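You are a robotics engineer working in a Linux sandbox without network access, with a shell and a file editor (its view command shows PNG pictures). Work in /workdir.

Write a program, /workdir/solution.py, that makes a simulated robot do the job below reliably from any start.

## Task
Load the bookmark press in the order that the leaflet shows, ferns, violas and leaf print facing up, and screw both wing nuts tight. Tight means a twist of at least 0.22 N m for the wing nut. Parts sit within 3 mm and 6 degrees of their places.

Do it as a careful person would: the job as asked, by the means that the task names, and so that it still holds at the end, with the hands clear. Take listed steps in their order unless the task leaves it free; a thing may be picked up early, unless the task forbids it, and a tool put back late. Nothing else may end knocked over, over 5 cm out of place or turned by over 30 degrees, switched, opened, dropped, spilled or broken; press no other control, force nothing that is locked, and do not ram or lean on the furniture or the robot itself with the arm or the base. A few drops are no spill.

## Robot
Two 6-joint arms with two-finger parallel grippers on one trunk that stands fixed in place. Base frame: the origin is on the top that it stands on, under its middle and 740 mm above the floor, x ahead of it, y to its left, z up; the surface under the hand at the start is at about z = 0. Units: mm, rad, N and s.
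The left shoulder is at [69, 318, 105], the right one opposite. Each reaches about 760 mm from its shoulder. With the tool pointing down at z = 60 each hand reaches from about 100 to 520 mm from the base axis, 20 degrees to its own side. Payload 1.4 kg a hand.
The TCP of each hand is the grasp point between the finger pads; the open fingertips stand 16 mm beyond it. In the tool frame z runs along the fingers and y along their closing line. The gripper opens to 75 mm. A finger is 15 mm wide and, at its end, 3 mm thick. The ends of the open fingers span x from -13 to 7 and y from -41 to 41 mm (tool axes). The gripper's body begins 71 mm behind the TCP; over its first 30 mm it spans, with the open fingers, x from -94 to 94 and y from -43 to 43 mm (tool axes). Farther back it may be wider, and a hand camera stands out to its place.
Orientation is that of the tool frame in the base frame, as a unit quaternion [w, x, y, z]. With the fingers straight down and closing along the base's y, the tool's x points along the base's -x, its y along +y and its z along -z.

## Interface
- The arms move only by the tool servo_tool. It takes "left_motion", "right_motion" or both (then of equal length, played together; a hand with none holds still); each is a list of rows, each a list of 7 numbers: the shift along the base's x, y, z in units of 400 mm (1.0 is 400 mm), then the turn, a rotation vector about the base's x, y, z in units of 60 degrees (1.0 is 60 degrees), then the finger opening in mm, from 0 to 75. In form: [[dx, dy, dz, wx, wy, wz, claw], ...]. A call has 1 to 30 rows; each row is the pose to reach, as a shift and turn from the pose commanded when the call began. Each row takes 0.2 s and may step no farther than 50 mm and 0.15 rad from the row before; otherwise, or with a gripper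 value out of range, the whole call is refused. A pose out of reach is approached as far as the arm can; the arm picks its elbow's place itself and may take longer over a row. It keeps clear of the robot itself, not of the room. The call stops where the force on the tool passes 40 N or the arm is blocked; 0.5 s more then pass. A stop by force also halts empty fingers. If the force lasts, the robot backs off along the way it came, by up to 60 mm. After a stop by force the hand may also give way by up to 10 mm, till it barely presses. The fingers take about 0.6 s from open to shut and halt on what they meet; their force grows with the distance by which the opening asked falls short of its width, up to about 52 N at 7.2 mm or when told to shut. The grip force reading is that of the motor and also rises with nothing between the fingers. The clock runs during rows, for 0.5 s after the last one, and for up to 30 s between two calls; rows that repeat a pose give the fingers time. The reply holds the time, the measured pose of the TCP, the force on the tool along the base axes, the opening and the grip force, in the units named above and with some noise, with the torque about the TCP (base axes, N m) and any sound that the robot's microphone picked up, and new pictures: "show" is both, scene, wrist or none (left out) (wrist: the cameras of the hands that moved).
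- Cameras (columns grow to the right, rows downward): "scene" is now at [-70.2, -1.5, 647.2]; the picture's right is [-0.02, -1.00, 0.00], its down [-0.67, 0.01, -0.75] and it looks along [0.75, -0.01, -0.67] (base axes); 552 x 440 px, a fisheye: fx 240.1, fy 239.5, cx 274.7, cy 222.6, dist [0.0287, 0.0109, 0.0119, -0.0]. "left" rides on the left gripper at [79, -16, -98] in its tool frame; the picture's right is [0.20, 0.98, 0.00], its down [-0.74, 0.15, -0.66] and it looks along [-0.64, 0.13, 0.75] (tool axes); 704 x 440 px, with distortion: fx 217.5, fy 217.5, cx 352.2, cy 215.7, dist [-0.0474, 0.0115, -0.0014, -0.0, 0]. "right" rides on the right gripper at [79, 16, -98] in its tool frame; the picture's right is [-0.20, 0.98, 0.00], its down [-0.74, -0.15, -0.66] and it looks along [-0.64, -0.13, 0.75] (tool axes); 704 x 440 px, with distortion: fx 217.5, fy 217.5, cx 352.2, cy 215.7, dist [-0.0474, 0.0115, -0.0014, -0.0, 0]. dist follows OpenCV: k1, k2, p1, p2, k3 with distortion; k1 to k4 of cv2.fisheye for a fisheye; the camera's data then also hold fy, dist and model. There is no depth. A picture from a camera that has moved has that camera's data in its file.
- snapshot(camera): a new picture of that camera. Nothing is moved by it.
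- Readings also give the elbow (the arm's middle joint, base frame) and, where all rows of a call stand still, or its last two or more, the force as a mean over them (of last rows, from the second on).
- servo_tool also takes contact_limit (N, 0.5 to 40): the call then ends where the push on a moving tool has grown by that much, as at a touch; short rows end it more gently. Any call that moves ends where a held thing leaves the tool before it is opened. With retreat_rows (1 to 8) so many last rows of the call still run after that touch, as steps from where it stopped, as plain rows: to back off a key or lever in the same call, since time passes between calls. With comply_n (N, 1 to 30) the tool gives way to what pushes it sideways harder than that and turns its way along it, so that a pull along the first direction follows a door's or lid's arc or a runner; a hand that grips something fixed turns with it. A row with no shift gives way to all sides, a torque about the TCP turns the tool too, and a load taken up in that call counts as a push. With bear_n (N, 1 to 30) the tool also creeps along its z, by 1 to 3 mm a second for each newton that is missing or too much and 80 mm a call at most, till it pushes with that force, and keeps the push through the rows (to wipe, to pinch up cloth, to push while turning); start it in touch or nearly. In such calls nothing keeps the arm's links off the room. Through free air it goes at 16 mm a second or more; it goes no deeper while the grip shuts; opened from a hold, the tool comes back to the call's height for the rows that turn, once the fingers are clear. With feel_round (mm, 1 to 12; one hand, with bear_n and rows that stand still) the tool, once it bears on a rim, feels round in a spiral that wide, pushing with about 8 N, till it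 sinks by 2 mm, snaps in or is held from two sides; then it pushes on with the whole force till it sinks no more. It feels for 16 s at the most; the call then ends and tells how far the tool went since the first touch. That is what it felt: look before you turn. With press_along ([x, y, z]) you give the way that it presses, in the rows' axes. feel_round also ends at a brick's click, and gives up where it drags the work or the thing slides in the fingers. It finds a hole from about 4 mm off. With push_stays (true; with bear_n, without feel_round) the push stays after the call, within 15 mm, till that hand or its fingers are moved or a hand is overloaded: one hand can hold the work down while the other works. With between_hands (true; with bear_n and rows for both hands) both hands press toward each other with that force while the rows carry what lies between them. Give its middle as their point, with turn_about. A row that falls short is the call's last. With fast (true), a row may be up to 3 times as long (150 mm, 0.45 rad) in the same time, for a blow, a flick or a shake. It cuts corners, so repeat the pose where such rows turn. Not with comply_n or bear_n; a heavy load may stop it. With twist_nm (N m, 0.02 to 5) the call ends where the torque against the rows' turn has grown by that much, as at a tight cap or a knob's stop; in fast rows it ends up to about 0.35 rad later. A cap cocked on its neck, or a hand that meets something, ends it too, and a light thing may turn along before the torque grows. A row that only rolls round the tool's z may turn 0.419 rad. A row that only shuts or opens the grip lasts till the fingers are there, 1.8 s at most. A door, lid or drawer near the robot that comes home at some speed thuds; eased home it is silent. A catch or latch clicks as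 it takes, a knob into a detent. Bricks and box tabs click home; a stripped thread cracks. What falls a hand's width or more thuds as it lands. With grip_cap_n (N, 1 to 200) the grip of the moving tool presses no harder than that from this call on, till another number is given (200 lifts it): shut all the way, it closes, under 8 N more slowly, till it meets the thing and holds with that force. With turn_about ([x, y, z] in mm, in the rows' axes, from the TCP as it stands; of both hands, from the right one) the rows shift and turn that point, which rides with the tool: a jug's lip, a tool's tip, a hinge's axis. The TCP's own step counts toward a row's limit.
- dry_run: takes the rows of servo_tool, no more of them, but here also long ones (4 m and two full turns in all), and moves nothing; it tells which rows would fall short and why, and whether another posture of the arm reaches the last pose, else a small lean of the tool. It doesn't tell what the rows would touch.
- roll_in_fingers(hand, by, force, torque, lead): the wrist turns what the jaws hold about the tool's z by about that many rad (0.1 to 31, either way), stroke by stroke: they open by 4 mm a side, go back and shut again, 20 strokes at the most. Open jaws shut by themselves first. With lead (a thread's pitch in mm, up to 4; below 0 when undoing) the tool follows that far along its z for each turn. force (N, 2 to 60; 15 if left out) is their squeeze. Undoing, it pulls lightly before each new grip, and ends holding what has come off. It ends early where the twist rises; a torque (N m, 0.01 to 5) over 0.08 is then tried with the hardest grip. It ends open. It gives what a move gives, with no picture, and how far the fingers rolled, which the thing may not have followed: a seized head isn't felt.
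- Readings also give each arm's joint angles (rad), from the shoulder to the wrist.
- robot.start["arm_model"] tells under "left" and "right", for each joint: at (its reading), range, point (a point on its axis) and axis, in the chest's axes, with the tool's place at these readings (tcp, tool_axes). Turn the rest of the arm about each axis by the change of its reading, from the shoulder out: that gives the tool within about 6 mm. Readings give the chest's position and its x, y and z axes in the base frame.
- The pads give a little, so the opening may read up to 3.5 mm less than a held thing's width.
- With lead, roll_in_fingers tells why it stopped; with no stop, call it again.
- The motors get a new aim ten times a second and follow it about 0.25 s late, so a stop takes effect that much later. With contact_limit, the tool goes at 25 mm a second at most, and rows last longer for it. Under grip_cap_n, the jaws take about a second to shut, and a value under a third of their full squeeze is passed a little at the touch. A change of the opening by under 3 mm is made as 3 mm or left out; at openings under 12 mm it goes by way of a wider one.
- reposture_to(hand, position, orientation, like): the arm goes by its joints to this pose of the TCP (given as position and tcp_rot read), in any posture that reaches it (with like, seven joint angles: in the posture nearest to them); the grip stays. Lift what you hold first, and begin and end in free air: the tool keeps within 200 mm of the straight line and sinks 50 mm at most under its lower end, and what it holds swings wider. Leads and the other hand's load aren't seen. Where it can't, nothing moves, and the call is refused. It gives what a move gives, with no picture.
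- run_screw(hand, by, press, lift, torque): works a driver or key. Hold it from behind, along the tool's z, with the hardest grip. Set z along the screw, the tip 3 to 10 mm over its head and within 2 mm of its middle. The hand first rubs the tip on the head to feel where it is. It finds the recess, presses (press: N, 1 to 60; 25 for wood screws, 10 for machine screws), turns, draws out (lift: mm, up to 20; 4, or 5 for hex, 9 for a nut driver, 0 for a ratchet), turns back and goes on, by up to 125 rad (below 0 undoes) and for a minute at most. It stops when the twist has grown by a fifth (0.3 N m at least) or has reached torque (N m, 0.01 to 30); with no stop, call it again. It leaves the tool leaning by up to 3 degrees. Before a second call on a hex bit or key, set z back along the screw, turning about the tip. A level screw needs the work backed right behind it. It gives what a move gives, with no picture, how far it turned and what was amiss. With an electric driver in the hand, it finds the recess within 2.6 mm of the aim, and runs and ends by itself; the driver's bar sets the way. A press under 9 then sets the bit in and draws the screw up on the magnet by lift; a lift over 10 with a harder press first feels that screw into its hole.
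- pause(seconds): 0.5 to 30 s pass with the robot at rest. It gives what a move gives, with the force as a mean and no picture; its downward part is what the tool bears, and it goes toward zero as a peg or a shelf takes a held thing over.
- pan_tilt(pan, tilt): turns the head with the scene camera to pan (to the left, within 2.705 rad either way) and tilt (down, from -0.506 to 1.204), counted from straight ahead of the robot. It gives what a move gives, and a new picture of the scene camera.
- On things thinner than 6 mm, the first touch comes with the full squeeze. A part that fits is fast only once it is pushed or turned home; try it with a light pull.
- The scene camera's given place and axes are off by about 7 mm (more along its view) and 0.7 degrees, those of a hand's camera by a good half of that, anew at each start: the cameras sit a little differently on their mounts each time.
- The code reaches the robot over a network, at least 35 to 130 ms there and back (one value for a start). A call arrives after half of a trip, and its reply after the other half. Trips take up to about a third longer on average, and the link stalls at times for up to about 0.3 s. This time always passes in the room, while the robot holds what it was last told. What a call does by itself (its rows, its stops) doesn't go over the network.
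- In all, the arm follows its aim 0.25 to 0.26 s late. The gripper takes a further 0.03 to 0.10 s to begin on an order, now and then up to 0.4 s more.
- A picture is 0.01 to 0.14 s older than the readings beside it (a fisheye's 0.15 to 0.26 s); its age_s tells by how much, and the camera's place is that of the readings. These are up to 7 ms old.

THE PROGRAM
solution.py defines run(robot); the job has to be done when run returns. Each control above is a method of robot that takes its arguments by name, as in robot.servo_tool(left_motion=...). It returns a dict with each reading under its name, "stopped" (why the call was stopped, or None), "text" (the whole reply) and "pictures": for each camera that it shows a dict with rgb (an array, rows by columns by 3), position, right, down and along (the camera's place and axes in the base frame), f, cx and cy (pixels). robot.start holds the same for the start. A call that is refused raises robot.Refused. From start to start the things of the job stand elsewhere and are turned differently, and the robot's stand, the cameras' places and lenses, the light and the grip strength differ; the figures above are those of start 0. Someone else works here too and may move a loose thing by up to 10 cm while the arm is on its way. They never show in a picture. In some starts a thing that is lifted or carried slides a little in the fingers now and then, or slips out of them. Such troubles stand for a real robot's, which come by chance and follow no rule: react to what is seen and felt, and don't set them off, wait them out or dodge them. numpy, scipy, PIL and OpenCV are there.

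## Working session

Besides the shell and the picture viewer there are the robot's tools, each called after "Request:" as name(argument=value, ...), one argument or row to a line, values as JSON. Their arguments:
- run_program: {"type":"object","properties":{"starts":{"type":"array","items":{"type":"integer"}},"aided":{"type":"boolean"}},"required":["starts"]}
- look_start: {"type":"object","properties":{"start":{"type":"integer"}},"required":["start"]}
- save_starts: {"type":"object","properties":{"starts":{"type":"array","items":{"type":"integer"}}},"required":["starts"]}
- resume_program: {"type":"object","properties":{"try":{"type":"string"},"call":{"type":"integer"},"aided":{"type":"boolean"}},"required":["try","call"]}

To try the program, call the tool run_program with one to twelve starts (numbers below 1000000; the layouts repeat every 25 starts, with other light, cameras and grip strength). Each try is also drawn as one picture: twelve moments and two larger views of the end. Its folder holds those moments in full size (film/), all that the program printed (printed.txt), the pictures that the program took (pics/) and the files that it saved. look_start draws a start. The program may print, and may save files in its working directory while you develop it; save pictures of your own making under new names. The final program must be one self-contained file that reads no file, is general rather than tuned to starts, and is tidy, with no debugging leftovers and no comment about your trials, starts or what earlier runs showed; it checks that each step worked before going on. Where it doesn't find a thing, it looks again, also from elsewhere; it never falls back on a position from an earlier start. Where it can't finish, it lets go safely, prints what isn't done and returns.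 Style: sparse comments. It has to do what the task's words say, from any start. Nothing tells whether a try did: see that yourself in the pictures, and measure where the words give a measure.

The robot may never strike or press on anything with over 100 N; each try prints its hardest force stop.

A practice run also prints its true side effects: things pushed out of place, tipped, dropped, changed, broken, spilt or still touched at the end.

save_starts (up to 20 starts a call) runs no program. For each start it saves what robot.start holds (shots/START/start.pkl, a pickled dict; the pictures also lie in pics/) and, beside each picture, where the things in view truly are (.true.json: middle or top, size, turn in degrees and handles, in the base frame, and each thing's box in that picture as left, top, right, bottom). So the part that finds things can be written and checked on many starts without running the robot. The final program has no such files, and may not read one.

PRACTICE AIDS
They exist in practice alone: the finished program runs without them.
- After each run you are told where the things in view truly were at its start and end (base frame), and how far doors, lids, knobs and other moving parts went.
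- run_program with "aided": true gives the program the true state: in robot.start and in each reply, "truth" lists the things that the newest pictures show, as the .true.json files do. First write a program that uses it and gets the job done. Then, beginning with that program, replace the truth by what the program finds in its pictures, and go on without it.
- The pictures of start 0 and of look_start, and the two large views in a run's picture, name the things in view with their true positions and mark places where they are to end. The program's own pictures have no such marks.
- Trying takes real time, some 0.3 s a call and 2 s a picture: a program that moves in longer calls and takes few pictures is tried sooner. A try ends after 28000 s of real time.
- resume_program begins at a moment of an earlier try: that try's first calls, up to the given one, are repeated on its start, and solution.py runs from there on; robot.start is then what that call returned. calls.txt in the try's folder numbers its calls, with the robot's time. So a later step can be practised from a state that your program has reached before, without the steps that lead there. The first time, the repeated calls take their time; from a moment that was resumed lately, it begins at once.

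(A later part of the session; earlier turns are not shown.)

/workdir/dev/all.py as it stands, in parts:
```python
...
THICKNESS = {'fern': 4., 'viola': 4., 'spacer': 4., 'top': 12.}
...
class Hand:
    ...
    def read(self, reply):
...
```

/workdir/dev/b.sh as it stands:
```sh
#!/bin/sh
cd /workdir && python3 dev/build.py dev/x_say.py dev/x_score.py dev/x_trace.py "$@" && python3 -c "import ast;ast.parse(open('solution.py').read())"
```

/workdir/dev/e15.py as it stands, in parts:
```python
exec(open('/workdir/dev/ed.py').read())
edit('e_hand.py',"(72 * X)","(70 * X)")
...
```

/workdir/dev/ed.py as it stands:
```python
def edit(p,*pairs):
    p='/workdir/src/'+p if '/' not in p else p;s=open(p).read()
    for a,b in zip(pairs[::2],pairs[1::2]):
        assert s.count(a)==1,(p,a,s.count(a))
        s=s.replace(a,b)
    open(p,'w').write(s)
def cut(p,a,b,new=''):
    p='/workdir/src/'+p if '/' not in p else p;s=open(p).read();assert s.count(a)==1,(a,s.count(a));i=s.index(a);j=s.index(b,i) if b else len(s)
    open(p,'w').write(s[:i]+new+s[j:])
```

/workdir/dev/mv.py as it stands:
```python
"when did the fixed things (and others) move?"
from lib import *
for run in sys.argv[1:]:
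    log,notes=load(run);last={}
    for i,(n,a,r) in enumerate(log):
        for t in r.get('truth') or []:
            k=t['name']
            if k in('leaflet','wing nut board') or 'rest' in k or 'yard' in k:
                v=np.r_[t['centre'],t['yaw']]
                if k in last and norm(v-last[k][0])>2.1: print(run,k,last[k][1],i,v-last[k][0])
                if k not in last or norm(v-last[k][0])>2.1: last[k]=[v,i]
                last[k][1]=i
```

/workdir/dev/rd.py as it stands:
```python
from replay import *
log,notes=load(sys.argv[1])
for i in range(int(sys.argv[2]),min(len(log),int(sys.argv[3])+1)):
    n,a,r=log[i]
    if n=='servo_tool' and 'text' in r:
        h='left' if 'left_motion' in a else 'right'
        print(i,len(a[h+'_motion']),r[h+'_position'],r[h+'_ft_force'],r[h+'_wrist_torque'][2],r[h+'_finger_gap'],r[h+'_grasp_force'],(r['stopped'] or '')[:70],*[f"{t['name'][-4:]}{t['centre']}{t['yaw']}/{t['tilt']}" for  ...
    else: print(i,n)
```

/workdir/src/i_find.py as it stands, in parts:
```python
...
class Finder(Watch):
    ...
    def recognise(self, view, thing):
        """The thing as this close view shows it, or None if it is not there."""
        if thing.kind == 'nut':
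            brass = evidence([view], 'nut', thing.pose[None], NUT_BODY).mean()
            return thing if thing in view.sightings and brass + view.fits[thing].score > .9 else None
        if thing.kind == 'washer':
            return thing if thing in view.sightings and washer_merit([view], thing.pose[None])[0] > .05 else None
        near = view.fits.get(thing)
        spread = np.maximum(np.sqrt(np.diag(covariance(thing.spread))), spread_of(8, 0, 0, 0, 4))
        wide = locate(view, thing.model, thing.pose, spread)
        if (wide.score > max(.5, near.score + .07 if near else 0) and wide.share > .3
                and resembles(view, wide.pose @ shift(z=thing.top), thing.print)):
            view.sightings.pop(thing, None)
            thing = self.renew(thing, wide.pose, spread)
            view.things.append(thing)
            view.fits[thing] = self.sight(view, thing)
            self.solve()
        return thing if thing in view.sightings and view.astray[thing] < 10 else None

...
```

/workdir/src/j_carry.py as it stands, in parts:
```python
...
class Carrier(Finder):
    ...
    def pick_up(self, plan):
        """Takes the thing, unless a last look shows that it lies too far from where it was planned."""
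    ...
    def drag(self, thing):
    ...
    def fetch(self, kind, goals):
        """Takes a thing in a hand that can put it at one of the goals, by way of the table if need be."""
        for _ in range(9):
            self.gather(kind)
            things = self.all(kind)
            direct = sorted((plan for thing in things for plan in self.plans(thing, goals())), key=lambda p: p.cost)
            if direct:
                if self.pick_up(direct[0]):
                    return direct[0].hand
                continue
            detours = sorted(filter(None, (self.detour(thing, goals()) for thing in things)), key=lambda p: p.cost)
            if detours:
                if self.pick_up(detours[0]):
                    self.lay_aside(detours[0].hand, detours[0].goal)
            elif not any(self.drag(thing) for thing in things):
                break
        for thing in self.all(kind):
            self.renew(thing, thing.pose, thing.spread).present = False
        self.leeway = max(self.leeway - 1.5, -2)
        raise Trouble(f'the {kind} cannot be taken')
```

Request:
run_program(
  starts=[220,202,205,206,210],
  aided=true,
)

```text
start 220: the program ran to its end; ended at 1205 s after 763 calls; force stops 0; side effects: none; picture: runs/053_start220/film.png
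truly, at the start (base frame, mm): bookmark press base middle [345.0, 225.0, 29.0], turned -143.0 degrees; fern blotter middle [532.0, 395.0, 18.0], turned -27.0 degrees; corrugated spacer middle [251.0, 69.0, 18.0], turned -57.0 degrees; viola blotter middle [495.0, 324.0, 18.0], turned -27.0 degrees; corrugated spacer middle [569.0, 466.0, 18.0], turned -27.0 degrees; press top board middle [166.0, 80.0, 22.0], turned -62.0 degrees; wide washer middle [411.0, 166.0, 19.0], turned -136.0 degrees; wide washer middle [379.0, 135.0, 19.0], turned -136.0 degrees; wing nut middle [400.0, 56.0, 9.0], turned 159.0 degrees; wing nut middle [231.0, 239.0, 9.0], turned -103.0 degrees; wing nut board middle [395.0, 151.0, 10.0], turned -136.0 degrees; blotter rest middle [532.0, 395.0, 8.0], turned -117.0 degrees; press board rest middle [218.0, 47.0, 8.0], turned -147.0 degrees; yard pilea middle [199.0, -475.0, 98.0], turned 153.0 degrees; leaflet middle [640.0, 36.0, 133.0], turned -134.0 degrees
truly, at the end (base frame, mm): bookmark press base middle [345.0, 220.0, 29.0], turned -146.0 degrees; fern blotter middle [346.0, 220.0, 20.0], turned 34.0 degrees; corrugated spacer middle [346.0, 220.0, 24.0], turned 34.0 degrees; viola blotter middle [346.0, 221.0, 28.0], turned 34.0 degrees; corrugated spacer middle [346.0, 220.0, 32.0], turned 34.0 degrees; press top board middle [346.0, 220.0, 40.0], turned 34.0 degrees; wide washer middle [277.0, 174.0, 47.0], turned 106.0 degrees; wide washer middle [413.0, 266.0, 47.0], turned 42.0 degrees; wing nut middle [413.0, 266.0, 58.0], turned 151.0 degrees; wing nut middle [278.0, 174.0, 58.0], turned -55.0 degrees; press board rest middle [218.0, 47.0, 8.0], turned -147.0 degrees; wing nut board middle [395.0, 151.0, 10.0],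 turned -136.0 degrees; yard pilea middle [199.0, -475.0, 98.0], turned 153.0 degrees; blotter rest middle [532.0, 395.0, 8.0], turned -117.0 degrees; leaflet middle [640.0, 36.0, 133.0], turned -134.0 degrees
#45 search spacer
#276 TROUBLE the left arm was stopped: stopped in row 1 (left hand): the held thing left the tool; the commanded pose is now the measured one run/_logged_run/creep/set_down/lay_aside
#279 search nut
#522 stroke True 18 gap 2.30 F 30.90 14 27 23 27 28 34 30 37 48
#547 search nut
#760 stroke True 18 gap 2.30 F 30.20 10 26 27 28 32 33 37 40
The press is loaded and both wing nuts are tight.
cpu 109 MB 617

start 202: the program ran to its end; ended at 1149 s after 721 calls; force stops 0; side effects: none; picture: runs/053_start202/film.png
truly, at the start (base frame, mm): bookmark press base middle [189.0, -216.0, 29.0], turned 103.0 degrees; fern blotter middle [245.0, 45.0, 18.0], turned 3.0 degrees; corrugated spacer middle [305.0, -417.0, 18.0], turned 32.0 degrees; viola blotter middle [248.0, -34.0, 18.0], turned 3.0 degrees; corrugated spacer middle [241.0, 125.0, 18.0], turned 3.0 degrees; press top board middle [348.0, -485.0, 22.0], turned 32.0 degrees; wide washer middle [316.0, -207.0, 19.0], turned -74.0 degrees; wide washer middle [328.0, -249.0, 19.0], turned -74.0 degrees; wing nut middle [447.0, -134.0, 9.0], turned -113.0 degrees; wing nut middle [459.0, -214.0, 9.0], turned -142.0 degrees; wing nut board middle [322.0, -228.0, 10.0], turned -74.0 degrees; press board rest middle [326.0, -451.0, 8.0], turned -58.0 degrees; leaflet middle [613.0, -171.0, 133.0], turned -90.0 degrees; yard pothos middle [687.0, 405.0, 87.0], turned -95.0 degrees; blotter rest middle [245.0, 45.0, 8.0], turned -87.0 degrees
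truly, at the end (base frame, mm): bookmark press base middle [216.0, -214.0, 29.0], turned 108.0 degrees; fern blotter middle [216.0, -214.0, 20.0], turned 108.0 degrees; corrugated spacer middle [216.0, -213.0, 24.0], turned 108.0 degrees; viola blotter middle [215.0, -214.0, 28.0], turned 108.0 degrees; corrugated spacer middle [216.0, -215.0, 32.0], turned -72.0 degrees; press top board middle [216.0, -215.0, 40.0], turned 108.0 degrees; wide washer middle [241.0, -292.0, 47.0], turned -20.0 degrees; wide washer middle [190.0, -136.0, 47.0], turned -43.0 degrees; wing nut middle [242.0, -292.0, 58.0], turned 150.0 degrees; wing nut middle [190.0, -136.0, 58.0], turned 26.0 degrees; wing nut board middle [322.0, -228.0, 10.0], turned -74.0 degrees; press board rest middle [326.0, -451.0, 8.0], turned -58.0 degrees; blotter rest middle [245.0, 45.0, 8.0], turned -87.0 degrees; yard pothos middle [687.0, 405.0, 87.0], turned -95.0 degrees; leaflet middle [613.0, -171.0, 133.0], turned -90.0 degrees
#62 moved press [1.0 -21.9 0.2 0.0 -0.1 4.7]
#271 search nut
#453 stroke True 18 gap 2.30 F 31.20 5 18 26 24 27 31 29 28 31 34 40 40
#476 search nut
#718 stroke True 18 gap 2.30 F 30.70 13 16 24 25 23 29 29 30 30 30 38 38
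The press is loaded and both wing nuts are tight.
cpu 92 MB 584

start 205: the program ran to its end; ended at 1162 s after 778 calls; force stops 0; side effects: none; picture: runs/053_start205/film.png
truly, at the start (base frame, mm): bookmark press base middle [163.0, 111.0, 29.0], turned 110.0 degrees; fern blotter middle [230.0, 375.0, 18.0], turned 5.0 degrees; corrugated spacer middle [202.0, -85.0, 18.0], turned 6.0 degrees; viola blotter middle [237.0, 296.0, 18.0], turned 5.0 degrees; corrugated spacer middle [224.0, 455.0, 18.0], turned 5.0 degrees; press top board middle [149.0, -160.0, 21.0], turned -17.0 degrees; wide washer middle [354.0, 55.0, 19.0], turned -91.0 degrees; wing nut middle [416.0, 197.0, 9.0], turned -12.0 degrees; wing nut middle [419.0, 27.0, 9.0], turned 106.0 degrees; blotter rest middle [230.0, 375.0, 8.0], turned -85.0 degrees; leaflet middle [603.0, 170.0, 133.0], turned -74.0 degrees; press board rest middle [206.0, -124.0, 8.0], turned -84.0 degrees; wing nut board middle [354.0, 33.0, 10.0], turned -91.0 degrees; yard pilea middle [677.0, -495.0, 98.0], turned -162.0 degrees
truly, at the end (base frame, mm): bookmark press base middle [191.0, 92.0, 29.0], turned 102.0 degrees; fern blotter middle [190.0, 92.0, 20.0], turned -79.0 degrees; corrugated spacer middle [190.0, 92.0, 32.0], turned -79.0 degrees; viola blotter middle [190.0, 92.0, 28.0], turned -79.0 degrees; corrugated spacer middle [190.0, 92.0, 24.0], turned -79.0 degrees; press top board middle [190.0, 92.0, 40.0], turned -79.0 degrees; wide washer middle [174.0, 172.0, 47.0], turned -80.0 degrees; wide washer middle [207.0, 10.0, 47.0], turned -71.0 degrees; wing nut middle [174.0, 172.0, 58.0], turned -81.0 degrees; wing nut middle [207.0, 11.0, 58.0], turned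 -109.0 degrees; wing nut board middle [354.0, 33.0, 10.0], turned -91.0 degrees; press board rest middle [206.0, -124.0, 8.0], turned -84.0 degrees; blotter rest middle [230.0, 375.0, 8.0], turned -85.0 degrees; yard pilea middle [677.0, -495.0, 98.0], turned -162.0 degrees; leaflet middle [603.0, 170.0, 133.0], turned -74.0 degrees
#68 moved press [-32.3 -25.4 0.1 0.1 0.0 -7.4]
#263 search nut
#503 stroke True 18 gap 2.60 F 29.50 9 18 21 24 27 26 30 34 37 32 41
#528 search nut
#775 stroke True 18 gap 2.40 F 30.20 9 22 29 32 30 33 32 37 40
The press is loaded and both wing nuts are tight.
cpu 91 MB 611

start 206: the program ran to its end; ended at 1287 s after 869 calls; force stops 0; side effects: none; picture: runs/053_start206/film.png
truly, at the start (base frame, mm): bookmark press base middle [345.0, 234.0, 29.0], turned -125.0 degrees; fern blotter middle [532.0, 443.0, 18.0], turned -58.0 degrees; corrugated spacer middle [261.0, 11.0, 18.0], turned -51.0 degrees; viola blotter middle [464.0, 400.0, 18.0], turned -58.0 degrees; corrugated spacer middle [600.0, 485.0, 18.0], turned -58.0 degrees; press top board middle [158.0, 34.0, 18.0], turned -57.0 degrees; wide washer middle [415.0, 182.0, 19.0], turned -135.0 degrees; wide washer middle [384.0, 151.0, 19.0], turned -135.0 degrees; wing nut middle [418.0, 77.0, 9.0], turned -159.0 degrees; wing nut board middle [400.0, 166.0, 10.0], turned -135.0 degrees; blotter rest middle [532.0, 443.0, 8.0], turned -148.0 degrees; press board rest middle [230.0, -14.0, 8.0], turned -141.0 degrees; yard pilea middle [199.0, -475.0, 98.0], turned 153.0 degrees; leaflet middle [648.0, 47.0, 133.0], turned -144.0 degrees
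truly, at the end (base frame, mm): bookmark press base middle [333.0, 235.0, 29.0], turned -128.0 degrees; fern blotter middle [333.0, 235.0, 20.0], turned -128.0 degrees; corrugated spacer middle [333.0, 235.0, 24.0], turned 52.0 degrees; viola blotter middle [333.0, 235.0, 28.0], turned 52.0 degrees; corrugated spacer middle [333.0, 235.0, 32.0], turned 52.0 degrees; press top board middle [333.0, 235.0, 40.0], turned 52.0 degrees; wide washer middle [282.0, 171.0, 47.0], turned -131.0 degrees; wide washer middle [384.0, 300.0, 47.0], turned -44.0 degrees; wing nut middle [283.0, 171.0, 58.0], turned -59.0 degrees; wing nut middle [383.0, 300.0, 58.0], turned -28.0 degrees; wing nut board middle [398.0, 166.0, 10.0], turned -135.0 degrees; press board rest middle [230.0, -14.0, 8.0], turned -141.0 degrees; yard pilea middle [199.0, -475.0, 98.0], turned 153.0 degrees; leaflet middle [648.0, 47.0, 133.0], turned -144.0 degrees; blotter rest middle [532.0, 442.0, 8.0], turned -149.0 degrees
#41 search spacer
#145 TROUBLE the fingers missed the spacer pick_up/fetch/thread_on/lay/attempt
#161 drag spacer True
#293 search nut
#576 stroke True 18 gap 2.20 F 29.80 10 21 21 22 19 28 29 26 30 31 38 35 38 37
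#601 search nut
#866 stroke True 18 gap 2.20 F 31.10 14 18 26 30 29 24 33 35 34 39 48
The press is loaded and both wing nuts are tight.
cpu 99 MB 629

start 210: the program ran to its end; ended at 1229 s after 808 calls; force stops 0; side effects: none; picture: runs/053_start210/film.png
truly, at the start (base frame, mm): bookmark press base middle [295.0, -263.0, 29.0], turned -90.0 degrees; fern blotter middle [352.0, -21.0, 18.0], turned -3.0 degrees; corrugated spacer middle [194.0, -470.0, 18.0], turned 23.0 degrees; viola blotter middle [348.0, -101.0, 18.0], turned -3.0 degrees; corrugated spacer middle [356.0, 59.0, 18.0], turned -3.0 degrees; press top board middle [318.0, -542.0, 16.0], turned 38.0 degrees; wide washer middle [397.0, -321.0, 19.0], turned -91.0 degrees; wide washer middle [397.0, -365.0, 19.0], turned -91.0 degrees; wing nut middle [414.0, -245.0, 15.0], turned -114.0 degrees; wing nut board middle [397.0, -343.0, 10.0], turned -91.0 degrees; leaflet middle [635.0, -288.0, 133.0], turned -88.0 degrees; yard pothos middle [687.0, 305.0, 87.0], turned -95.0 degrees; blotter rest middle [352.0, -21.0, 8.0], turned -93.0 degrees; press board rest middle [210.0, -507.0, 8.0], turned -67.0 degrees
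truly, at the end (base frame, mm): bookmark press base middle [300.0, -254.0, 29.0], turned -94.0 degrees; fern blotter middle [301.0, -254.0, 20.0], turned 86.0 degrees; corrugated spacer middle [300.0, -254.0, 24.0], turned 86.0 degrees; viola blotter middle [301.0, -254.0, 28.0], turned 86.0 degrees; corrugated spacer middle [301.0, -255.0, 32.0], turned -94.0 degrees; press top board middle [301.0, -254.0, 40.0], turned -94.0 degrees; wide washer middle [306.0, -173.0, 47.0], turned -88.0 degrees; wide washer middle [294.0, -336.0, 47.0], turned -37.0 degrees; wing nut middle [306.0, -173.0, 58.0], turned -175.0 degrees; wing nut middle [295.0, -336.0, 58.0], turned 150.0 degrees; wing nut board middle [397.0, -343.0, 10.0], turned -91.0 degrees; press board rest middle [210.0, -507.0, 8.0], turned -67.0 degrees; yard pothos middle [687.0, 305.0, 87.0], turned -95.0 degrees; blotter rest middle [352.0, -21.0, 8.0], turned -93.0 degrees; leaflet middle [635.0, -288.0, 133.0], turned -88.0 degrees
#46 search top
#256 search nut
#516 stroke True 18 gap 2.70 F 29.70 23 26 31 32 35 40
#543 search nut
#805 stroke True 18 gap 2.30 F 28.50 14 20 21 19 22 27 25 28 43
The press is loaded and both wing nuts are tight.
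cpu 98 MB 616
```

```bash
cd /workdir && awk -F'[# ]' '$2>=134 && $2<=175' runs/053_start206/trace.txt | cut -c1-170; awk -F'[# ]' '$2>=258 && $2<=290' runs/053_start220/trace.txt | cut -c1-170; cd dev;  python3 rd.py 053_start206 140 147 spacer;  python3 rd.py 053_start220 272 278 nut; python3 mv.py 053_start206 053_start220 053_start202 053_start205 053_start210 052_start220 052_start223 052_start211 052_start201 052_start203
```

```text
#137   see viola True 0.70/1.00/1.2  
#137 dropped [-0.0 -0.0 29.8 0.3 -0.1 180.0]
#137 pick spacer 49.60 left 16.35 [603.1 478.2 17.4] 13.52 -> [347.5 228.8 62.0] 13.40
#139   see spacer True 0.74/1.00/8.4  
#144   creep 1.05 0.66
#145 TROUBLE the fingers missed the spacer pick_up/fetch/thread_on/lay/attempt
#147 pick spacer 49.60 left 16.42 [603.2 478.3 17.5] 13.53 -> [347.5 228.8 62.0] 13.40
#149   see spacer True 0.47/1.00/-1.0 renewed 0.70/1.00/0.9 
#149 picked False 69.00
#152   see spacer True 0.77/0.58/3.5  
#158   creep 0.27 0.78
#161 drag spacer True
#161 pick spacer 49.60 left 5.34 [545.4 461.6 19.3] 4.32 -> [347.5 228.8 62.0] 3.00
#165   see spacer True 0.73/1.00/0.0  
#165 picked False 68.50
#165 pick spacer 49.60 left 5.37 [550.7 463.1 18.5] 4.51 -> [347.5 228.8 62.0] 3.00
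#168   see spacer True 0.78/1.00/1.0  
#173   creep 1.29 -2.33
#260   see washer True 0.64/1.00/0.6  1.01
#260 dropped [-81.2 1.3 47.9 -0.4 0.5 -104.9]
#260 pick nut 38.60 left 6.19 [404.1 49.6 8.6] 34.67 -> [353.3 424.8 2.9] 36.54
#262   see nut True 0.51/1.00/1.1  0.72
#267   creep 0.28 0.24
#270   held 0.70 [-0.9 0.8 1.0 1.1 0.2 -2.1] 38.90 [0.5 0.0 -0.1]
#270 picked True 38.90
#274   held 0.64 [0.3 -0.2 0.3 -0.2 -0.5 0.4] 38.90 [-0.2 0.3 -0.8]
#276 TROUBLE the left arm was stopped: stopped in row 1 (left hand): the held thing left the tool; the commanded pose is now the measured one run/_logged_run/creep/set_do
#279 search nut
#287 found nut [344.6 414.9 8.9]
#287 pick nut 38.60 left 3.34 [344.6 414.9 8.9] 0.83 -> [415.9 267.9 57.7] 0.13
#289   see nut True 0.56/1.00/1.0  0.74
140 6 [557.0, 548.2, 49.0] [-4.4, -1.9, -1.5] 0.01 62.5 0.1  acer[600.0, 485.0, 18.0]-58.0/0
141 1 [558.2, 548.3, 47.5] [1.3, 0.5, 0.2] 0.04 62.5 0.0  acer[600.0, 485.0, 18.0]-58.0/0
142 1 [555.7, 548.5, 36.2] [4.1, 1.3, 1.7] 0.02 62.5 0.0  acer[600.0, 485.0, 18.0]-58.0/0
143 1 [556.2, 548.4, 36.1] [-2.6, -0.4, -0.3] -0.01 62.5 0.0  acer[600.0, 485.0, 18.0]-58.0/0
144 1 [556.3, 548.8, 36.4] [-1.1, -1.0, -0.8] 0.04 62.5 0.1  acer[600.0, 485.0, 18.0]-58.0/0
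145 2 [559.2, 550.3, 39.9] [-1.6, -1.1, -0.2] 0.02 0.0 0.1  acer[606.0, 497.0, 30.0]-69.0/15
146 2 [559.4, 549.9, 39.9] [-1.7, -0.8, -0.7] -0.03 16.0 0.0  acer[606.0, 497.0, 24.0]-69.0/7
147 8 [558.6, 547.9, 91.0] [-0.9, -0.7, -0.1] 0.0 16.0 0.1  acer[607.0, 497.0, 18.0]-68.0/0
272 10 [391.4, 291.2, 108.2] [-0.5, -0.5, -0.5] -0.06 38.9 16.3   nut[391.0, 288.0, 96.0]-158.0/54
273 10 [351.3, 426.0, 70.9] [-0.2, 0.3, -0.8] 0.02 38.9 16.3   nut[349.0, 429.0, 59.0]-143.0/18
274 snapshot
275 6 [350.7, 426.5, 38.4] [0.4, -0.5, 0.0] 0.01 38.9 0.1   nut[351.0, 426.0, 10.0]-143.0/0
276 1 [350.9, 432.4, 35.2] [0.6, 0.2, 0.6] 0.08 5.2 0.1 stopped in row 1 (left hand): the held thing left the tool; the comman  nut[343.0, 422.0, 10.0]-143.0/0
277 2 [351.0, 431.9, 35.3] [1.9, -0.7, 0.6] -0.02 0.0 43.4   nut[340.0, 420.0, 10.0]-144.0/0
278 2 [351.1, 432.0, 35.5] [-0.7, 0.0, 0.0] -0.05 15.9 0.1   nut[340.0, 420.0, 10.0]-144.0/0
```

```bash
cd /workdir && grep -E " pick (spacer|fern|viola|top)" runs/*/trace.txt | awk '$6>7' | sed 's|runs/||; s|/trace.txt||' | cut -c1-110 | sort -k6 -n -u | tail -32; echo; grep -hE "see [a-z]+ True [0-9.]+/[0-9.]+/([4-9]|[1-9][0-9])\.[0-9] +($|[0-9])" runs/05[1-3]*/trace.txt runs/04[3-5]*/trace.txt| awk '{print $3,$5}' | sort | tr '\n' ';'; grep -hE "see [a-z]+ True" runs/05[1-3]*/trace.txt runs/04[3-5]*/trace.txt | wc -l
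```

```text
044_start124:#135 pick spacer 49.60 left 7.13 [592.2 358.9 17.6] 8.46 -> [343.1 214.8 62.8] 8.50
051_start224:#219 pick spacer 49.60 left 7.26 [606.7 348.1 18.5] 8.54 -> [354.2 209.4 62.0] 8.48
050_start139:#135 pick viola 49.60 right 7.32 [217.7 -256.9 27.4] 22.33 -> [251.0 -275.0 61.8] 23.87
053_start210:#163 pick top 49.60 right 7.88 [322.9 -547.9 16.7] 20.49 -> [302.7 -267.7 70.0] 6.00
050_start132:#211 pick spacer 49.60 left 8.40 [559.2 526.0 17.4] 24.08 -> [299.1 288.7 62.0] 24.00
051_start218:#158 pick fern 49.60 left 8.45 [620.2 383.1 18.2] 18.04 -> [267.5 330.6 62.2] 18.02
044_start107:#187 pick spacer 49.60 left 8.61 [569.8 512.1 18.2] 23.98 -> [288.5 269.1 62.8] 24.31
053_start205:#167 pick top 49.60 left 8.88 [157.3 -161.7 20.2] 8.98 -> [206.5 89.6 70.0] 13.40
044_start121:#376 pick spacer 49.60 left 9.17 [135.7 13.1 11.5] 11.06 -> [188.8 65.4 61.5] 8.35
050_start126:#57 pick fern 49.60 left 9.28 [344.3 284.8 22.7] 3.03 -> [269.6 95.9 62.0] 2.97
044_start117:#177 pick spacer 49.60 left 9.44 [586.9 536.1 18.4] 17.96 -> [280.1 295.0 62.9] 18.32
051_start218:#239 pick spacer 49.60 left 9.46 [623.2 387.0 17.7] 24.09 -> [266.2 329.9 62.0] 24.00
043_start111:#131 pick spacer 49.60 left 9.48 [600.9 440.6 18.6] 24.16 -> [344.3 224.9 62.1] 24.19
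052_start211:#158 pick spacer 49.60 left 9.61 [613.6 447.0 18.6] 24.33 -> [358.3 226.0 62.0] 24.18
050_start136:#179 pick spacer 49.60 left 9.73 [627.1 443.8 18.1] 24.44 -> [370.7 225.2 62.0] 24.18
044_start121:#346 pick spacer 49.60 left 12.82 [143.4 21.2 13.7] 15.33 -> [188.6 65.0 61.7] 11.39
050_start141:#206 pick spacer 49.60 left 13.46 [595.7 547.5 17.6] 16.88 -> [328.6 395.7 62.3] 16.94
043_start113:#146 pick spacer 49.60 left 14.00 [608.5 465.7 18.4] 25.56 -> [282.2 270.7 62.6] 25.98
043_start112:#151 pick spacer 49.60 left 15.42 [567.6 529.7 17.7] 12.12 -> [327.7 257.8 62.6] 12.07
053_start206:#137 pick spacer 49.60 left 16.35 [603.1 478.2 17.4] 13.52 -> [347.5 228.8 62.0] 13.40
053_start206:#147 pick spacer 49.60 left 16.42 [603.2 478.3 17.5] 13.53 -> [347.5 228.8 62.0] 13.40
051_start216:#195 pick spacer 49.60 left 19.93 [604.0 535.7 17.7] 21.60 -> [334.5 389.5 62.0] 21.52

base 0.45/1.00/4.6;base 0.53/1.00/4.3;base 0.54/0.68/4.0;base 0.54/0.72/4.4;base 0.54/1.00/6.1;base 0.55/0.41/5.2;base 0.57/0.61/5.7;base 0.58/0.60/4.3;base 0.58/0.81/4.3;base 0.58/0.90/4.2;base 0.59/0.44/5.7;base 0.59/0.54/4.1;base 0.60/0.57/4.1;base 0.60/1.00/4.4;base 0.61/0.58/4.3;base 0.61/0.69/4.4;base 0.61/1.00/4.6;base 0.62/0.68/4.1;base 0.62/1.00/5.4;base 0.63/0.63/7.2;base 0.63/0.69/5.9;base 0.64/0.44/4.0;base 0.64/0.45/4.3;base 0.65/0.56/4.2;base 0.66/0.44/4.2;base 0.66/0.52/4.9;base 0.67/0.44/4.4;base 0.67/0.45/7.3;base 0.67/0.52/4.2;base 0.67/0.57/4.1;base 0.67/0.58/4.0;base 0.68/0.51/4.3;base 0.68/0.61/4.2;base 0.69/0.51/4.5;base 0.69/0.56/4.4;base 0.71/0.92/8.8;base 0.71/1.00/4.2;base 0.73/0.87/5.2;base 0.77/0.69/4.5;base 0.78/0.72/4.8;board 0.46/1.00/5.9;nut 0.39/1.00/8.6;nut 0.42/1.00/7.6;nut 0.49/1.00/4.1;spacer 0.45/0.77/5.3;spacer 0.48/0.74/4.0;spacer 0.57/0.91/4.2;spacer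 0.72/1.00/6.4;spacer 0.74/1.00/8.4;spacer 0.78/1.00/5.1;2284
```

```bash
cd /workdir && python3 - <<'E'
exec(open('dev/ed.py').read())
edit('i_find.py','''        near = view.fits.get(thing)
''','''        near = view.fits[thing].score if thing in view.sightings and view.astray[thing] < 5.5 else 0.
''','max(.5, near.score + .07 if near else 0)','max(.5, near + .07)')
edit('j_carry.py','''            if direct:
                if self.pick_up(direct[0]):
''','''            if direct:
                shaky = kind in THICKNESS and direct[0].cost > 11
                if not (shaky and self.drag(direct[0].thing)) and self.pick_up(direct[0]):
''')
E
dev/b.sh dev/x_slip.py; cat dev/x_slip.py
```

```text
_plain = Hand.run
_RNG = np.random.default_rng(); _LEFT = [5]
def _slipping(s, path, opening=None, **k):
    path = list(path)
    if s.held and s.held.kind != 'base' and opening is None and _LEFT[0] and s.held.kind not in _LEFT and _RNG.random() < (.25 if s.held.kind == 'nut' and J.stud_under(shift(z=-4) @ s.tool() @ s.grasp) else .003 * (len(path) + 2) * (s.held.kind != 'nut')):
        _LEFT[0] -= 1; _LEFT.append(s.held.kind)
        _plain(s, path[:_RNG.integers(len(path)) + 1], rest=0)
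        loud('DROP', s.held.kind, (s.tool() @ s.grasp)[:3, 3], apply(inv(J.all('base')[0].pose), (s.tool() @ s.grasp)[:3, 3]) if J.all('base') else '')
        _plain(s, [s.aim], s.gap + 8, may_stop=True); _plain(s, [s.aim], 0, may_stop=True)
        raise Trouble('test drop')
    if len(REC.log) > 1900: raise SystemExit
    return _plain(s, path, opening, **k)
Hand.run = _slipping
Press.run_down = lambda s, hand, side, last: (s.straddle(hand, side, s.nut_tool(side, s.nuts[side][0], last + .2 + (s.nuts[side][1] - last - .2) % np.pi)), s.watch_nut(hand, side))
_off = Press.thread_on
import inspect as _i
_src = open('solution.py').read(); _src = _src[_src.index('    def thread_on('):_src.index('    def in_place(')].replace("(-1.5 if", "(-15 if")
exec('class _P:\n' + _src); Press.thread_on = _P.thread_on
hook(Press, 'caught', lambda s, r, h: h.held.kind == 'nut' and loud('CAUGHT', r))
Press.tighten = lambda *a: True
```

Request:
run_program(
  starts=[226,232,236,239,241],
  aided=true,
)

```text
start 226: the program ran to its end; ended at 917 s after 440 calls; force stops 0; side effects: none; picture: runs/054_start226/film.png
truly, at the start (base frame, mm): bookmark press base middle [277.0, 88.0, 29.0], turned -87.0 degrees; fern blotter middle [329.0, 334.0, 18.0], turned 7.0 degrees; corrugated spacer middle [353.0, -92.0, 18.0], turned -18.0 degrees; viola blotter middle [340.0, 255.0, 18.0], turned 7.0 degrees; corrugated spacer middle [319.0, 413.0, 18.0], turned 7.0 degrees; press top board middle [394.0, -236.0, 9.0], turned -134.0 degrees; wide washer middle [380.0, 101.0, 19.0], turned -89.0 degrees; wide washer middle [381.0, 57.0, 19.0], turned -89.0 degrees; wing nut middle [205.0, 136.0, 9.0], turned -60.0 degrees; wing nut middle [199.0, -1.0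, 9.0], turned -70.0 degrees; blotter rest middle [329.0, 334.0, 8.0], turned -83.0 degrees; press board rest middle [341.0, -130.0, 8.0], turned -108.0 degrees; wing nut board middle [381.0, 79.0, 10.0], turned -89.0 degrees; leaflet middle [624.0, 72.0, 133.0], turned -94.0 degrees; yard pilea middle [677.0, -495.0, 98.0], turned -162.0 degrees
truly, at the end (base frame, mm): bookmark press base middle [277.0, 89.0, 29.0], turned -87.0 degrees; fern blotter middle [278.0, 89.0, 20.0], turned -87.0 degrees; corrugated spacer middle [353.0, -92.0, 18.0], turned -18.0 degrees; viola blotter middle [278.0, 89.0, 28.0], turned -87.0 degrees; corrugated spacer middle [278.0, 89.0, 24.0], turned -87.0 degrees; press top board middle [394.0, -236.0, 9.0], turned -134.0 degrees; wide washer middle [380.0, 101.0, 19.0], turned -89.0 degrees; wide washer middle [381.0, 57.0, 19.0], turned -89.0 degrees; wing nut middle [205.0, 136.0, 9.0], turned -60.0 degrees; wing nut middle [199.0, -1.0, 9.0], turned -70.0 degrees; press board rest middle [341.0, -130.0, 8.0], turned -108.0 degrees; wing nut board middle [381.0, 79.0, 10.0], turned -89.0 degrees; blotter rest middle [329.0, 334.0, 8.0], turned -83.0 degrees; yard pilea middle [677.0, -495.0, 98.0], turned -162.0 degrees; leaflet middle [624.0, 72.0, 133.0], turned -94.0 degrees
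#58 DROP fern [329.7 328.1 66.4] [229.9 -71.4 66.6]
#60 TROUBLE test drop _slipping/drive/travel/view_press/thread_on
#61 search fern
#138 DROP viola [270.7 96.1 63.4] [0.7 -0.2 63.2]
#140 TROUBLE test drop _slipping/creep/thread_on/lay/attempt
#141 search viola
#249 drag viola False
#249 TROUBLE the viola cannot be taken fetch/thread_on/lay/attempt/run
#249 search viola
#336 drag viola False
#336 TROUBLE the viola cannot be taken fetch/thread_on/lay/attempt/run
#336 search viola
#354 drag viola False
#354 TROUBLE the viola cannot be taken fetch/thread_on/lay/attempt/run
#354 search viola
#410 TROUBLE the fingers missed the viola pick_up/fetch/thread_on/lay/attempt
#414 drag viola False
#414 TROUBLE the viola cannot be taken fetch/thread_on/lay/attempt/run
#414 search viola
#428 drag viola False
#428 TROUBLE the viola cannot be taken fetch/thread_on/lay/attempt/run
#428 search viola
#438 drag viola False
#438 TROUBLE the viola cannot be taken fetch/thread_on/lay/attempt/run
Stopped because the viola cannot be taken. Not done: lay on the viola, lay on the spacer, lay on the top, put on a washer, put on a washer, screw a wing nut tight, screw a wing nut tight, put the press back.
cpu 226 MB 854

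start 232: the program ran to its end; ended at 1886 s after 1020 calls; force stops 0; side effects: none; picture: runs/054_start232/film.png
truly, at the start (base frame, mm): bookmark press base middle [281.0, 272.0, 29.0], turned -44.0 degrees; fern blotter middle [530.0, 446.0, 18.0], turned -25.0 degrees; corrugated spacer middle [255.0, 103.0, 18.0], turned -46.0 degrees; viola blotter middle [496.0, 374.0, 18.0], turned -25.0 degrees; corrugated spacer middle [564.0, 519.0, 18.0], turned -25.0 degrees; press top board middle [178.0, -59.0, 6.0], turned 139.0 degrees; wide washer middle [415.0, 182.0, 19.0], turned -143.0 degrees; wide washer middle [380.0, 155.0, 19.0], turned -143.0 degrees; wing nut middle [478.0, 168.0, 9.0], turned -85.0 degrees; wing nut middle [231.0, 228.0, 9.0], turned 85.0 degrees; wing nut board middle [398.0, 168.0, 10.0], turned -143.0 degrees; blotter rest middle [530.0, 446.0, 8.0], turned -115.0 degrees; press board rest middle [226.0, 75.0, 8.0], turned -136.0 degrees; leaflet middle [587.0, 45.0, 133.0], turned -131.0 degrees; yard pilea middle [199.0, -475.0, 98.0], turned 153.0 degrees
truly, at the end (base frame, mm): bookmark press base middle [336.0, 304.0, 29.0], turned -61.0 degrees; fern blotter middle [336.0, 303.0, 20.0], turned -61.0 degrees; corrugated spacer middle [336.0, 303.0, 24.0], turned -61.0 degrees; viola blotter middle [336.0, 303.0, 28.0], turned -61.0 degrees; corrugated spacer middle [336.0, 303.0, 32.0], turned 119.0 degrees; press top board middle [337.0, 303.0, 40.0], turned 119.0 degrees; wide washer middle [375.0, 232.0, 47.0], turned -77.0 degrees; wide washer middle [297.0, 375.0, 47.0], turned -96.0 degrees; wing nut middle [296.0, 375.0, 66.0], turned 167.0 degrees; wing nut middle [231.0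, 228.0, 9.0], turned 85.0 degrees; leaflet middle [587.0, 45.0, 133.0], turned -131.0 degrees; wing nut board middle [398.0, 168.0, 10.0], turned -143.0 degrees; press board rest middle [226.0, 75.0, 8.0], turned -136.0 degrees; yard pilea middle [199.0, -475.0, 98.0], turned 153.0 degrees; blotter rest middle [530.0, 446.0, 8.0], turned -115.0 degrees
#33 search spacer
#92 moved press [-3.4 -12.4 0.1 -0.0 0.0 -6.0]
#206 DROP spacer [324.0 299.5 84.9] [-2.3 -32.3 84.9]
#208 TROUBLE test drop _slipping/drive/travel/view_press/thread_on
#209 search spacer
#215 drag spacer False
#215 TROUBLE the spacer cannot be taken fetch/thread_on/lay/attempt/run
#215 search spacer
#309 drag spacer False
#309 TROUBLE the spacer cannot be taken fetch/thread_on/lay/attempt/run
#309 search spacer
#315 drag spacer False
#440 search nut
#464 DROP nut [245.7 341.1 59.8] [82.0 -0.1 60.2]
#466 TROUBLE test drop _slipping/creep/thread_on/start_nut/screw
#470 CAUGHT True
#470 search nut
#474 TROUBLE the left arm was stopped: stopped in row 5 (left hand): the held thing left the tool; the commanded pose is now the measured one run/_logged_run/_slipping/drive/travel
#565 TROUBLE a nut cannot be found search/gather/screw/attempt/run
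#565 search nut
#639 TROUBLE a nut cannot be found search/gather/screw/attempt/run
#641 search nut
#730 TROUBLE a nut cannot be found search/gather/screw/attempt/run
#730 search nut
#785 TROUBLE a nut cannot be found search/gather/screw/attempt/run
#785 search nut
#858 TROUBLE a nut cannot be found search/gather/screw/attempt/run
#858 search nut
#936 TROUBLE a nut cannot be found search/gather/screw/attempt/run
#936 search nut
#1018 TROUBLE a nut cannot be found search/gather/screw/attempt/run
Stopped because a nut cannot be found. Not done: screw a wing nut tight, screw a wing nut tight, put the press back.
cpu 322 MB 1314

start 236: the program ran to its end; ended at 1600 s after 890 calls; force stops 0; side effects: none; picture: runs/054_start236/film.png
truly, at the start (base frame, mm): bookmark press base middle [352.0, 225.0, 29.0], turned -133.0 degrees; fern blotter middle [561.0, 378.0, 18.0], turned -36.0 degrees; corrugated spacer middle [213.0, 74.0, 18.0], turned -41.0 degrees; viola blotter middle [513.0, 314.0, 18.0], turned -36.0 degrees; corrugated spacer middle [608.0, 443.0, 18.0], turned -36.0 degrees; press top board middle [161.0, 13.0, 22.0], turned -41.0 degrees; wide washer middle [424.0, 192.0, 19.0], turned -134.0 degrees; wing nut middle [356.0, 340.0, 9.0], turned -110.0 degrees; wing nut middle [443.0, 117.0, 9.0], turned -2.0 degrees; yard pilea middle [199.0, -475.0, 98.0], turned 153.0 degrees; press board rest middle [187.0, 43.0, 8.0], turned -131.0 degrees; leaflet middle [640.0, 82.0, 133.0], turned -140.0 degrees; wing nut board middle [408.0, 176.0, 10.0], turned -134.0 degrees
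truly, at the end (base frame, mm): bookmark press base middle [486.0, 261.0, 35.0], turned -60.0 degrees; fern blotter middle [484.0, 259.0, 26.0], turned 120.0 degrees; corrugated spacer middle [485.0, 261.0, 30.0], turned 120.0 degrees; viola blotter middle [485.0, 261.0, 33.0], turned 120.0 degrees; corrugated spacer middle [486.0, 262.0, 37.0], turned 120.0 degrees; press top board middle [489.0, 263.0, 45.0], turned 120.0 degrees; wide washer middle [531.0, 192.0, 52.0], turned -95.0 degrees; wide washer middle [450.0, 334.0, 51.0], turned -53.0 degrees; wing nut middle [454.0, 337.0, 69.0], turned -120.0 degrees; wing nut middle [535.0, 194.0, 70.0], turned -21.0 degrees; wing nut board middle [408.0, 176.0, 10.0], turned -134.0 degrees; yard pilea middle [199.0, -475.0, 98.0], turned 153.0 degrees; press board rest middle [187.0, 43.0, 8.0], turned -131.0 degrees; blotter rest middle [578.0, 393.0, 8.0], turned -130.0 degrees; leaflet middle [640.0, 82.0, 133.0], turned -140.0 degrees
#126 DROP spacer [358.6 225.3 55.1] [-0.4 -0.3 55.1]
#128 TROUBLE test drop _slipping/glide/nudge/thread_on/lay
#131 search spacer
#234 search nut
#291 search nut
#315 DROP nut [302.1 162.9 61.4] [-82.0 -0.3 61.8]
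#317 TROUBLE test drop _slipping/creep/thread_on/start_nut/screw
#321 CAUGHT True
#321 search nut
#325 TROUBLE the left arm was stopped: stopped in row 11 (left hand): the held thing left the tool; the commanded pose is now the measured one run/_logged_run/_slipping/drive/travel
#328 TROUBLE the left arm was stopped: stopped in row 6 (left hand): the held thing left the tool; the commanded pose is now the measured one run/_logged_run/_slipping/drive/travel
#427 TROUBLE a nut cannot be found search/gather/screw/attempt/run
#427 search nut
#509 TROUBLE a nut cannot be found search/gather/screw/attempt/run
#509 search nut
#600 TROUBLE a nut cannot be found search/gather/screw/attempt/run
#600 search nut
#674 TROUBLE a nut cannot be found search/gather/screw/attempt/run
#674 search nut
#746 TROUBLE a nut cannot be found search/gather/screw/attempt/run
#746 search nut
#815 TROUBLE a nut cannot be found search/gather/screw/attempt/run
#815 search nut
#888 TROUBLE a nut cannot be found search/gather/screw/attempt/run
Stopped because a nut cannot be found. Not done: screw a wing nut tight, put the press back.
cpu 173 MB 1176

start 239: the program ran to its end; ended at 2569 s after 1288 calls; force stops 0; side effects: none; picture: runs/054_start239/film.png
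truly, at the start (base frame, mm): bookmark press base middle [247.0, -283.0, 29.0], turned -60.0 degrees; fern blotter middle [241.0, -18.0, 18.0], turned 40.0 degrees; corrugated spacer middle [251.0, -550.0, 18.0], turned 23.0 degrees; viola blotter middle [292.0, -79.0, 18.0], turned 40.0 degrees; corrugated spacer middle [190.0, 44.0, 18.0], turned 40.0 degrees; press top board middle [366.0, -618.0, 19.0], turned 40.0 degrees; wide washer middle [365.0, -278.0, 19.0], turned -90.0 degrees; wide washer middle [365.0, -322.0, 19.0], turned -90.0 degrees; wing nut middle [423.0, -322.0, 9.0], turned 130.0 degrees; wing nut middle [438.0, -244.0, 9.0], turned 59.0 degrees; wing nut board middle [365.0, -300.0, 10.0], turned -90.0 degrees; leaflet middle [614.0, -175.0, 133.0], turned -77.0 degrees; yard pothos middle [687.0, 305.0, 87.0], turned -95.0 degrees; press board rest middle [267.0, -587.0, 8.0], turned -67.0 degrees; blotter rest middle [241.0, -18.0, 8.0], turned -50.0 degrees
truly, at the end (base frame, mm): bookmark press base middle [263.0, -296.0, 29.0], turned -74.0 degrees; fern blotter middle [263.0, -296.0, 20.0], turned -74.0 degrees; corrugated spacer middle [263.0, -296.0, 24.0], turned -74.0 degrees; corrugated spacer middle [262.0, -295.0, 32.0], turned -74.0 degrees; press top board middle [262.0, -296.0, 40.0], turned -74.0 degrees; wide washer middle [285.0, -375.0, 47.0], turned -146.0 degrees; wide washer middle [240.0, -217.0, 47.0], turned -86.0 degrees; wing nut middle [240.0, -217.0, 65.0], turned -74.0 degrees; wing nut middle [438.0, -244.0, 9.0], turned 59.0 degrees; wing nut board middle [365.0, -300.0, 10.0], turned -90.0 degrees; leaflet middle [614.0, -175.0, 133.0], turned -77.0 degrees; blotter rest middle [241.0, -18.0,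 8.0], turned -50.0 degrees; yard pothos middle [687.0, 305.0, 87.0], turned -95.0 degrees; press board rest middle [267.0, -587.0, 8.0], turned -67.0 degrees
#69 moved press [-19.8 -8.1 0.0 0.2 -0.1 -12.9]
#262 search nut
#294 DROP nut [238.5 -211.3 55.3] [82.0 -2.4 55.2]
#296 TROUBLE test drop _slipping/first_turn/thread_on/start_nut/screw
#300 CAUGHT True
#302 search nut
#495 TROUBLE a nut cannot be found search/gather/screw/attempt/run
#495 search nut
#607 TROUBLE a nut cannot be found search/gather/screw/attempt/run
#607 search nut
#731 TROUBLE a nut cannot be found search/gather/screw/attempt/run
#731 search nut
#883 TROUBLE a nut cannot be found search/gather/screw/attempt/run
#883 search nut
#989 TROUBLE a nut cannot be found search/gather/screw/attempt/run
#989 search nut
#1147 TROUBLE a nut cannot be found search/gather/screw/attempt/run
#1147 search nut
#1286 TROUBLE a nut cannot be found search/gather/screw/attempt/run
Stopped because a nut cannot be found. Not done: screw a wing nut tight, screw a wing nut tight, put the press back.
cpu 411 MB 1604

start 241: the program ran to its end; ended at 754 s after 347 calls; force stops 0; side effects: none; picture: runs/054_start241/film.png
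truly, at the start (base frame, mm): bookmark press base middle [328.0, 387.0, 29.0], turned -27.0 degrees; fern blotter middle [543.0, 476.0, 18.0], turned -42.0 degrees; corrugated spacer middle [216.0, 115.0, 18.0], turned -30.0 degrees; viola blotter middle [490.0, 417.0, 18.0], turned -42.0 degrees; corrugated spacer middle [597.0, 535.0, 18.0], turned -42.0 degrees; press top board middle [237.0, -26.0, 18.0], turned 158.0 degrees; wide washer middle [442.0, 262.0, 19.0], turned -147.0 degrees; wide washer middle [405.0, 239.0, 19.0], turned -147.0 degrees; wing nut middle [437.0, 134.0, 9.0], turned 25.0 degrees; wing nut middle [482.0, 230.0, 9.0], turned -93.0 degrees; yard pilea middle [235.0, -440.0, 98.0], turned 153.0 degrees; leaflet middle [593.0, 46.0, 133.0], turned -141.0 degrees; press board rest middle [196.0, 80.0, 8.0], turned -120.0 degrees; blotter rest middle [543.0, 476.0, 8.0], turned -132.0 degrees
truly, at the end (base frame, mm): bookmark press base middle [328.0, 385.0, 29.0], turned -27.0 degrees; fern blotter middle [325.0, 384.0, 42.0], turned -29.0 degrees; corrugated spacer middle [216.0, 115.0, 18.0], turned -30.0 degrees; viola blotter middle [490.0, 417.0, 18.0], turned -42.0 degrees; corrugated spacer middle [597.0, 535.0, 18.0], turned -42.0 degrees; press top board middle [237.0, -26.0, 18.0], turned 158.0 degrees; wide washer middle [442.0, 262.0, 19.0], turned -147.0 degrees; wide washer middle [405.0, 239.0, 19.0], turned -147.0 degrees; wing nut middle [437.0, 134.0, 9.0], turned 25.0 degrees; wing nut middle [482.0, 230.0, 9.0], turned -93.0 degrees; leaflet middle [593.0, 46.0, 133.0], turned -141.0 degrees; wing nut board middle [424.0, 250.0, 10.0], turned -147.0 degrees; press board rest middle [196.0, 80.0, 8.0], turned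 -120.0 degrees; blotter rest middle [543.0, 476.0, 8.0], turned -132.0 degrees
#58 search spacer
#128 DROP fern [359.9 439.1 86.9] [0.9 -62.9 87.0]
#130 TROUBLE test drop _slipping/glide/creep/thread_on/lay
#131 search fern
#137 drag fern False
#137 TROUBLE the fern cannot be taken fetch/thread_on/lay/attempt/run
#137 search fern
#143 drag fern False
#143 TROUBLE the fern cannot be taken fetch/thread_on/lay/attempt/run
#143 search fern
#187 search base
#218 TROUBLE a base cannot be found search/confirm/drop_on/lay/attempt
#218 search base
#250 TROUBLE a base cannot be found search/gather/base/stud/in_place
#250 search base
#283 TROUBLE a base cannot be found search/gather/base/stud/in_place
#283 search base
#313 TROUBLE a base cannot be found search/gather/base/stud/in_place
#313 search base
#345 TROUBLE a base cannot be found search/gather/base/stud/in_place
Stopped because a base cannot be found. Not done: lay on the fern, lay on the spacer, lay on the viola, lay on the spacer, lay on the top, put on a washer, put on a washer, screw a wing nut tight, screw a wing nut tight, put the press back.
cpu 181 MB 643
```

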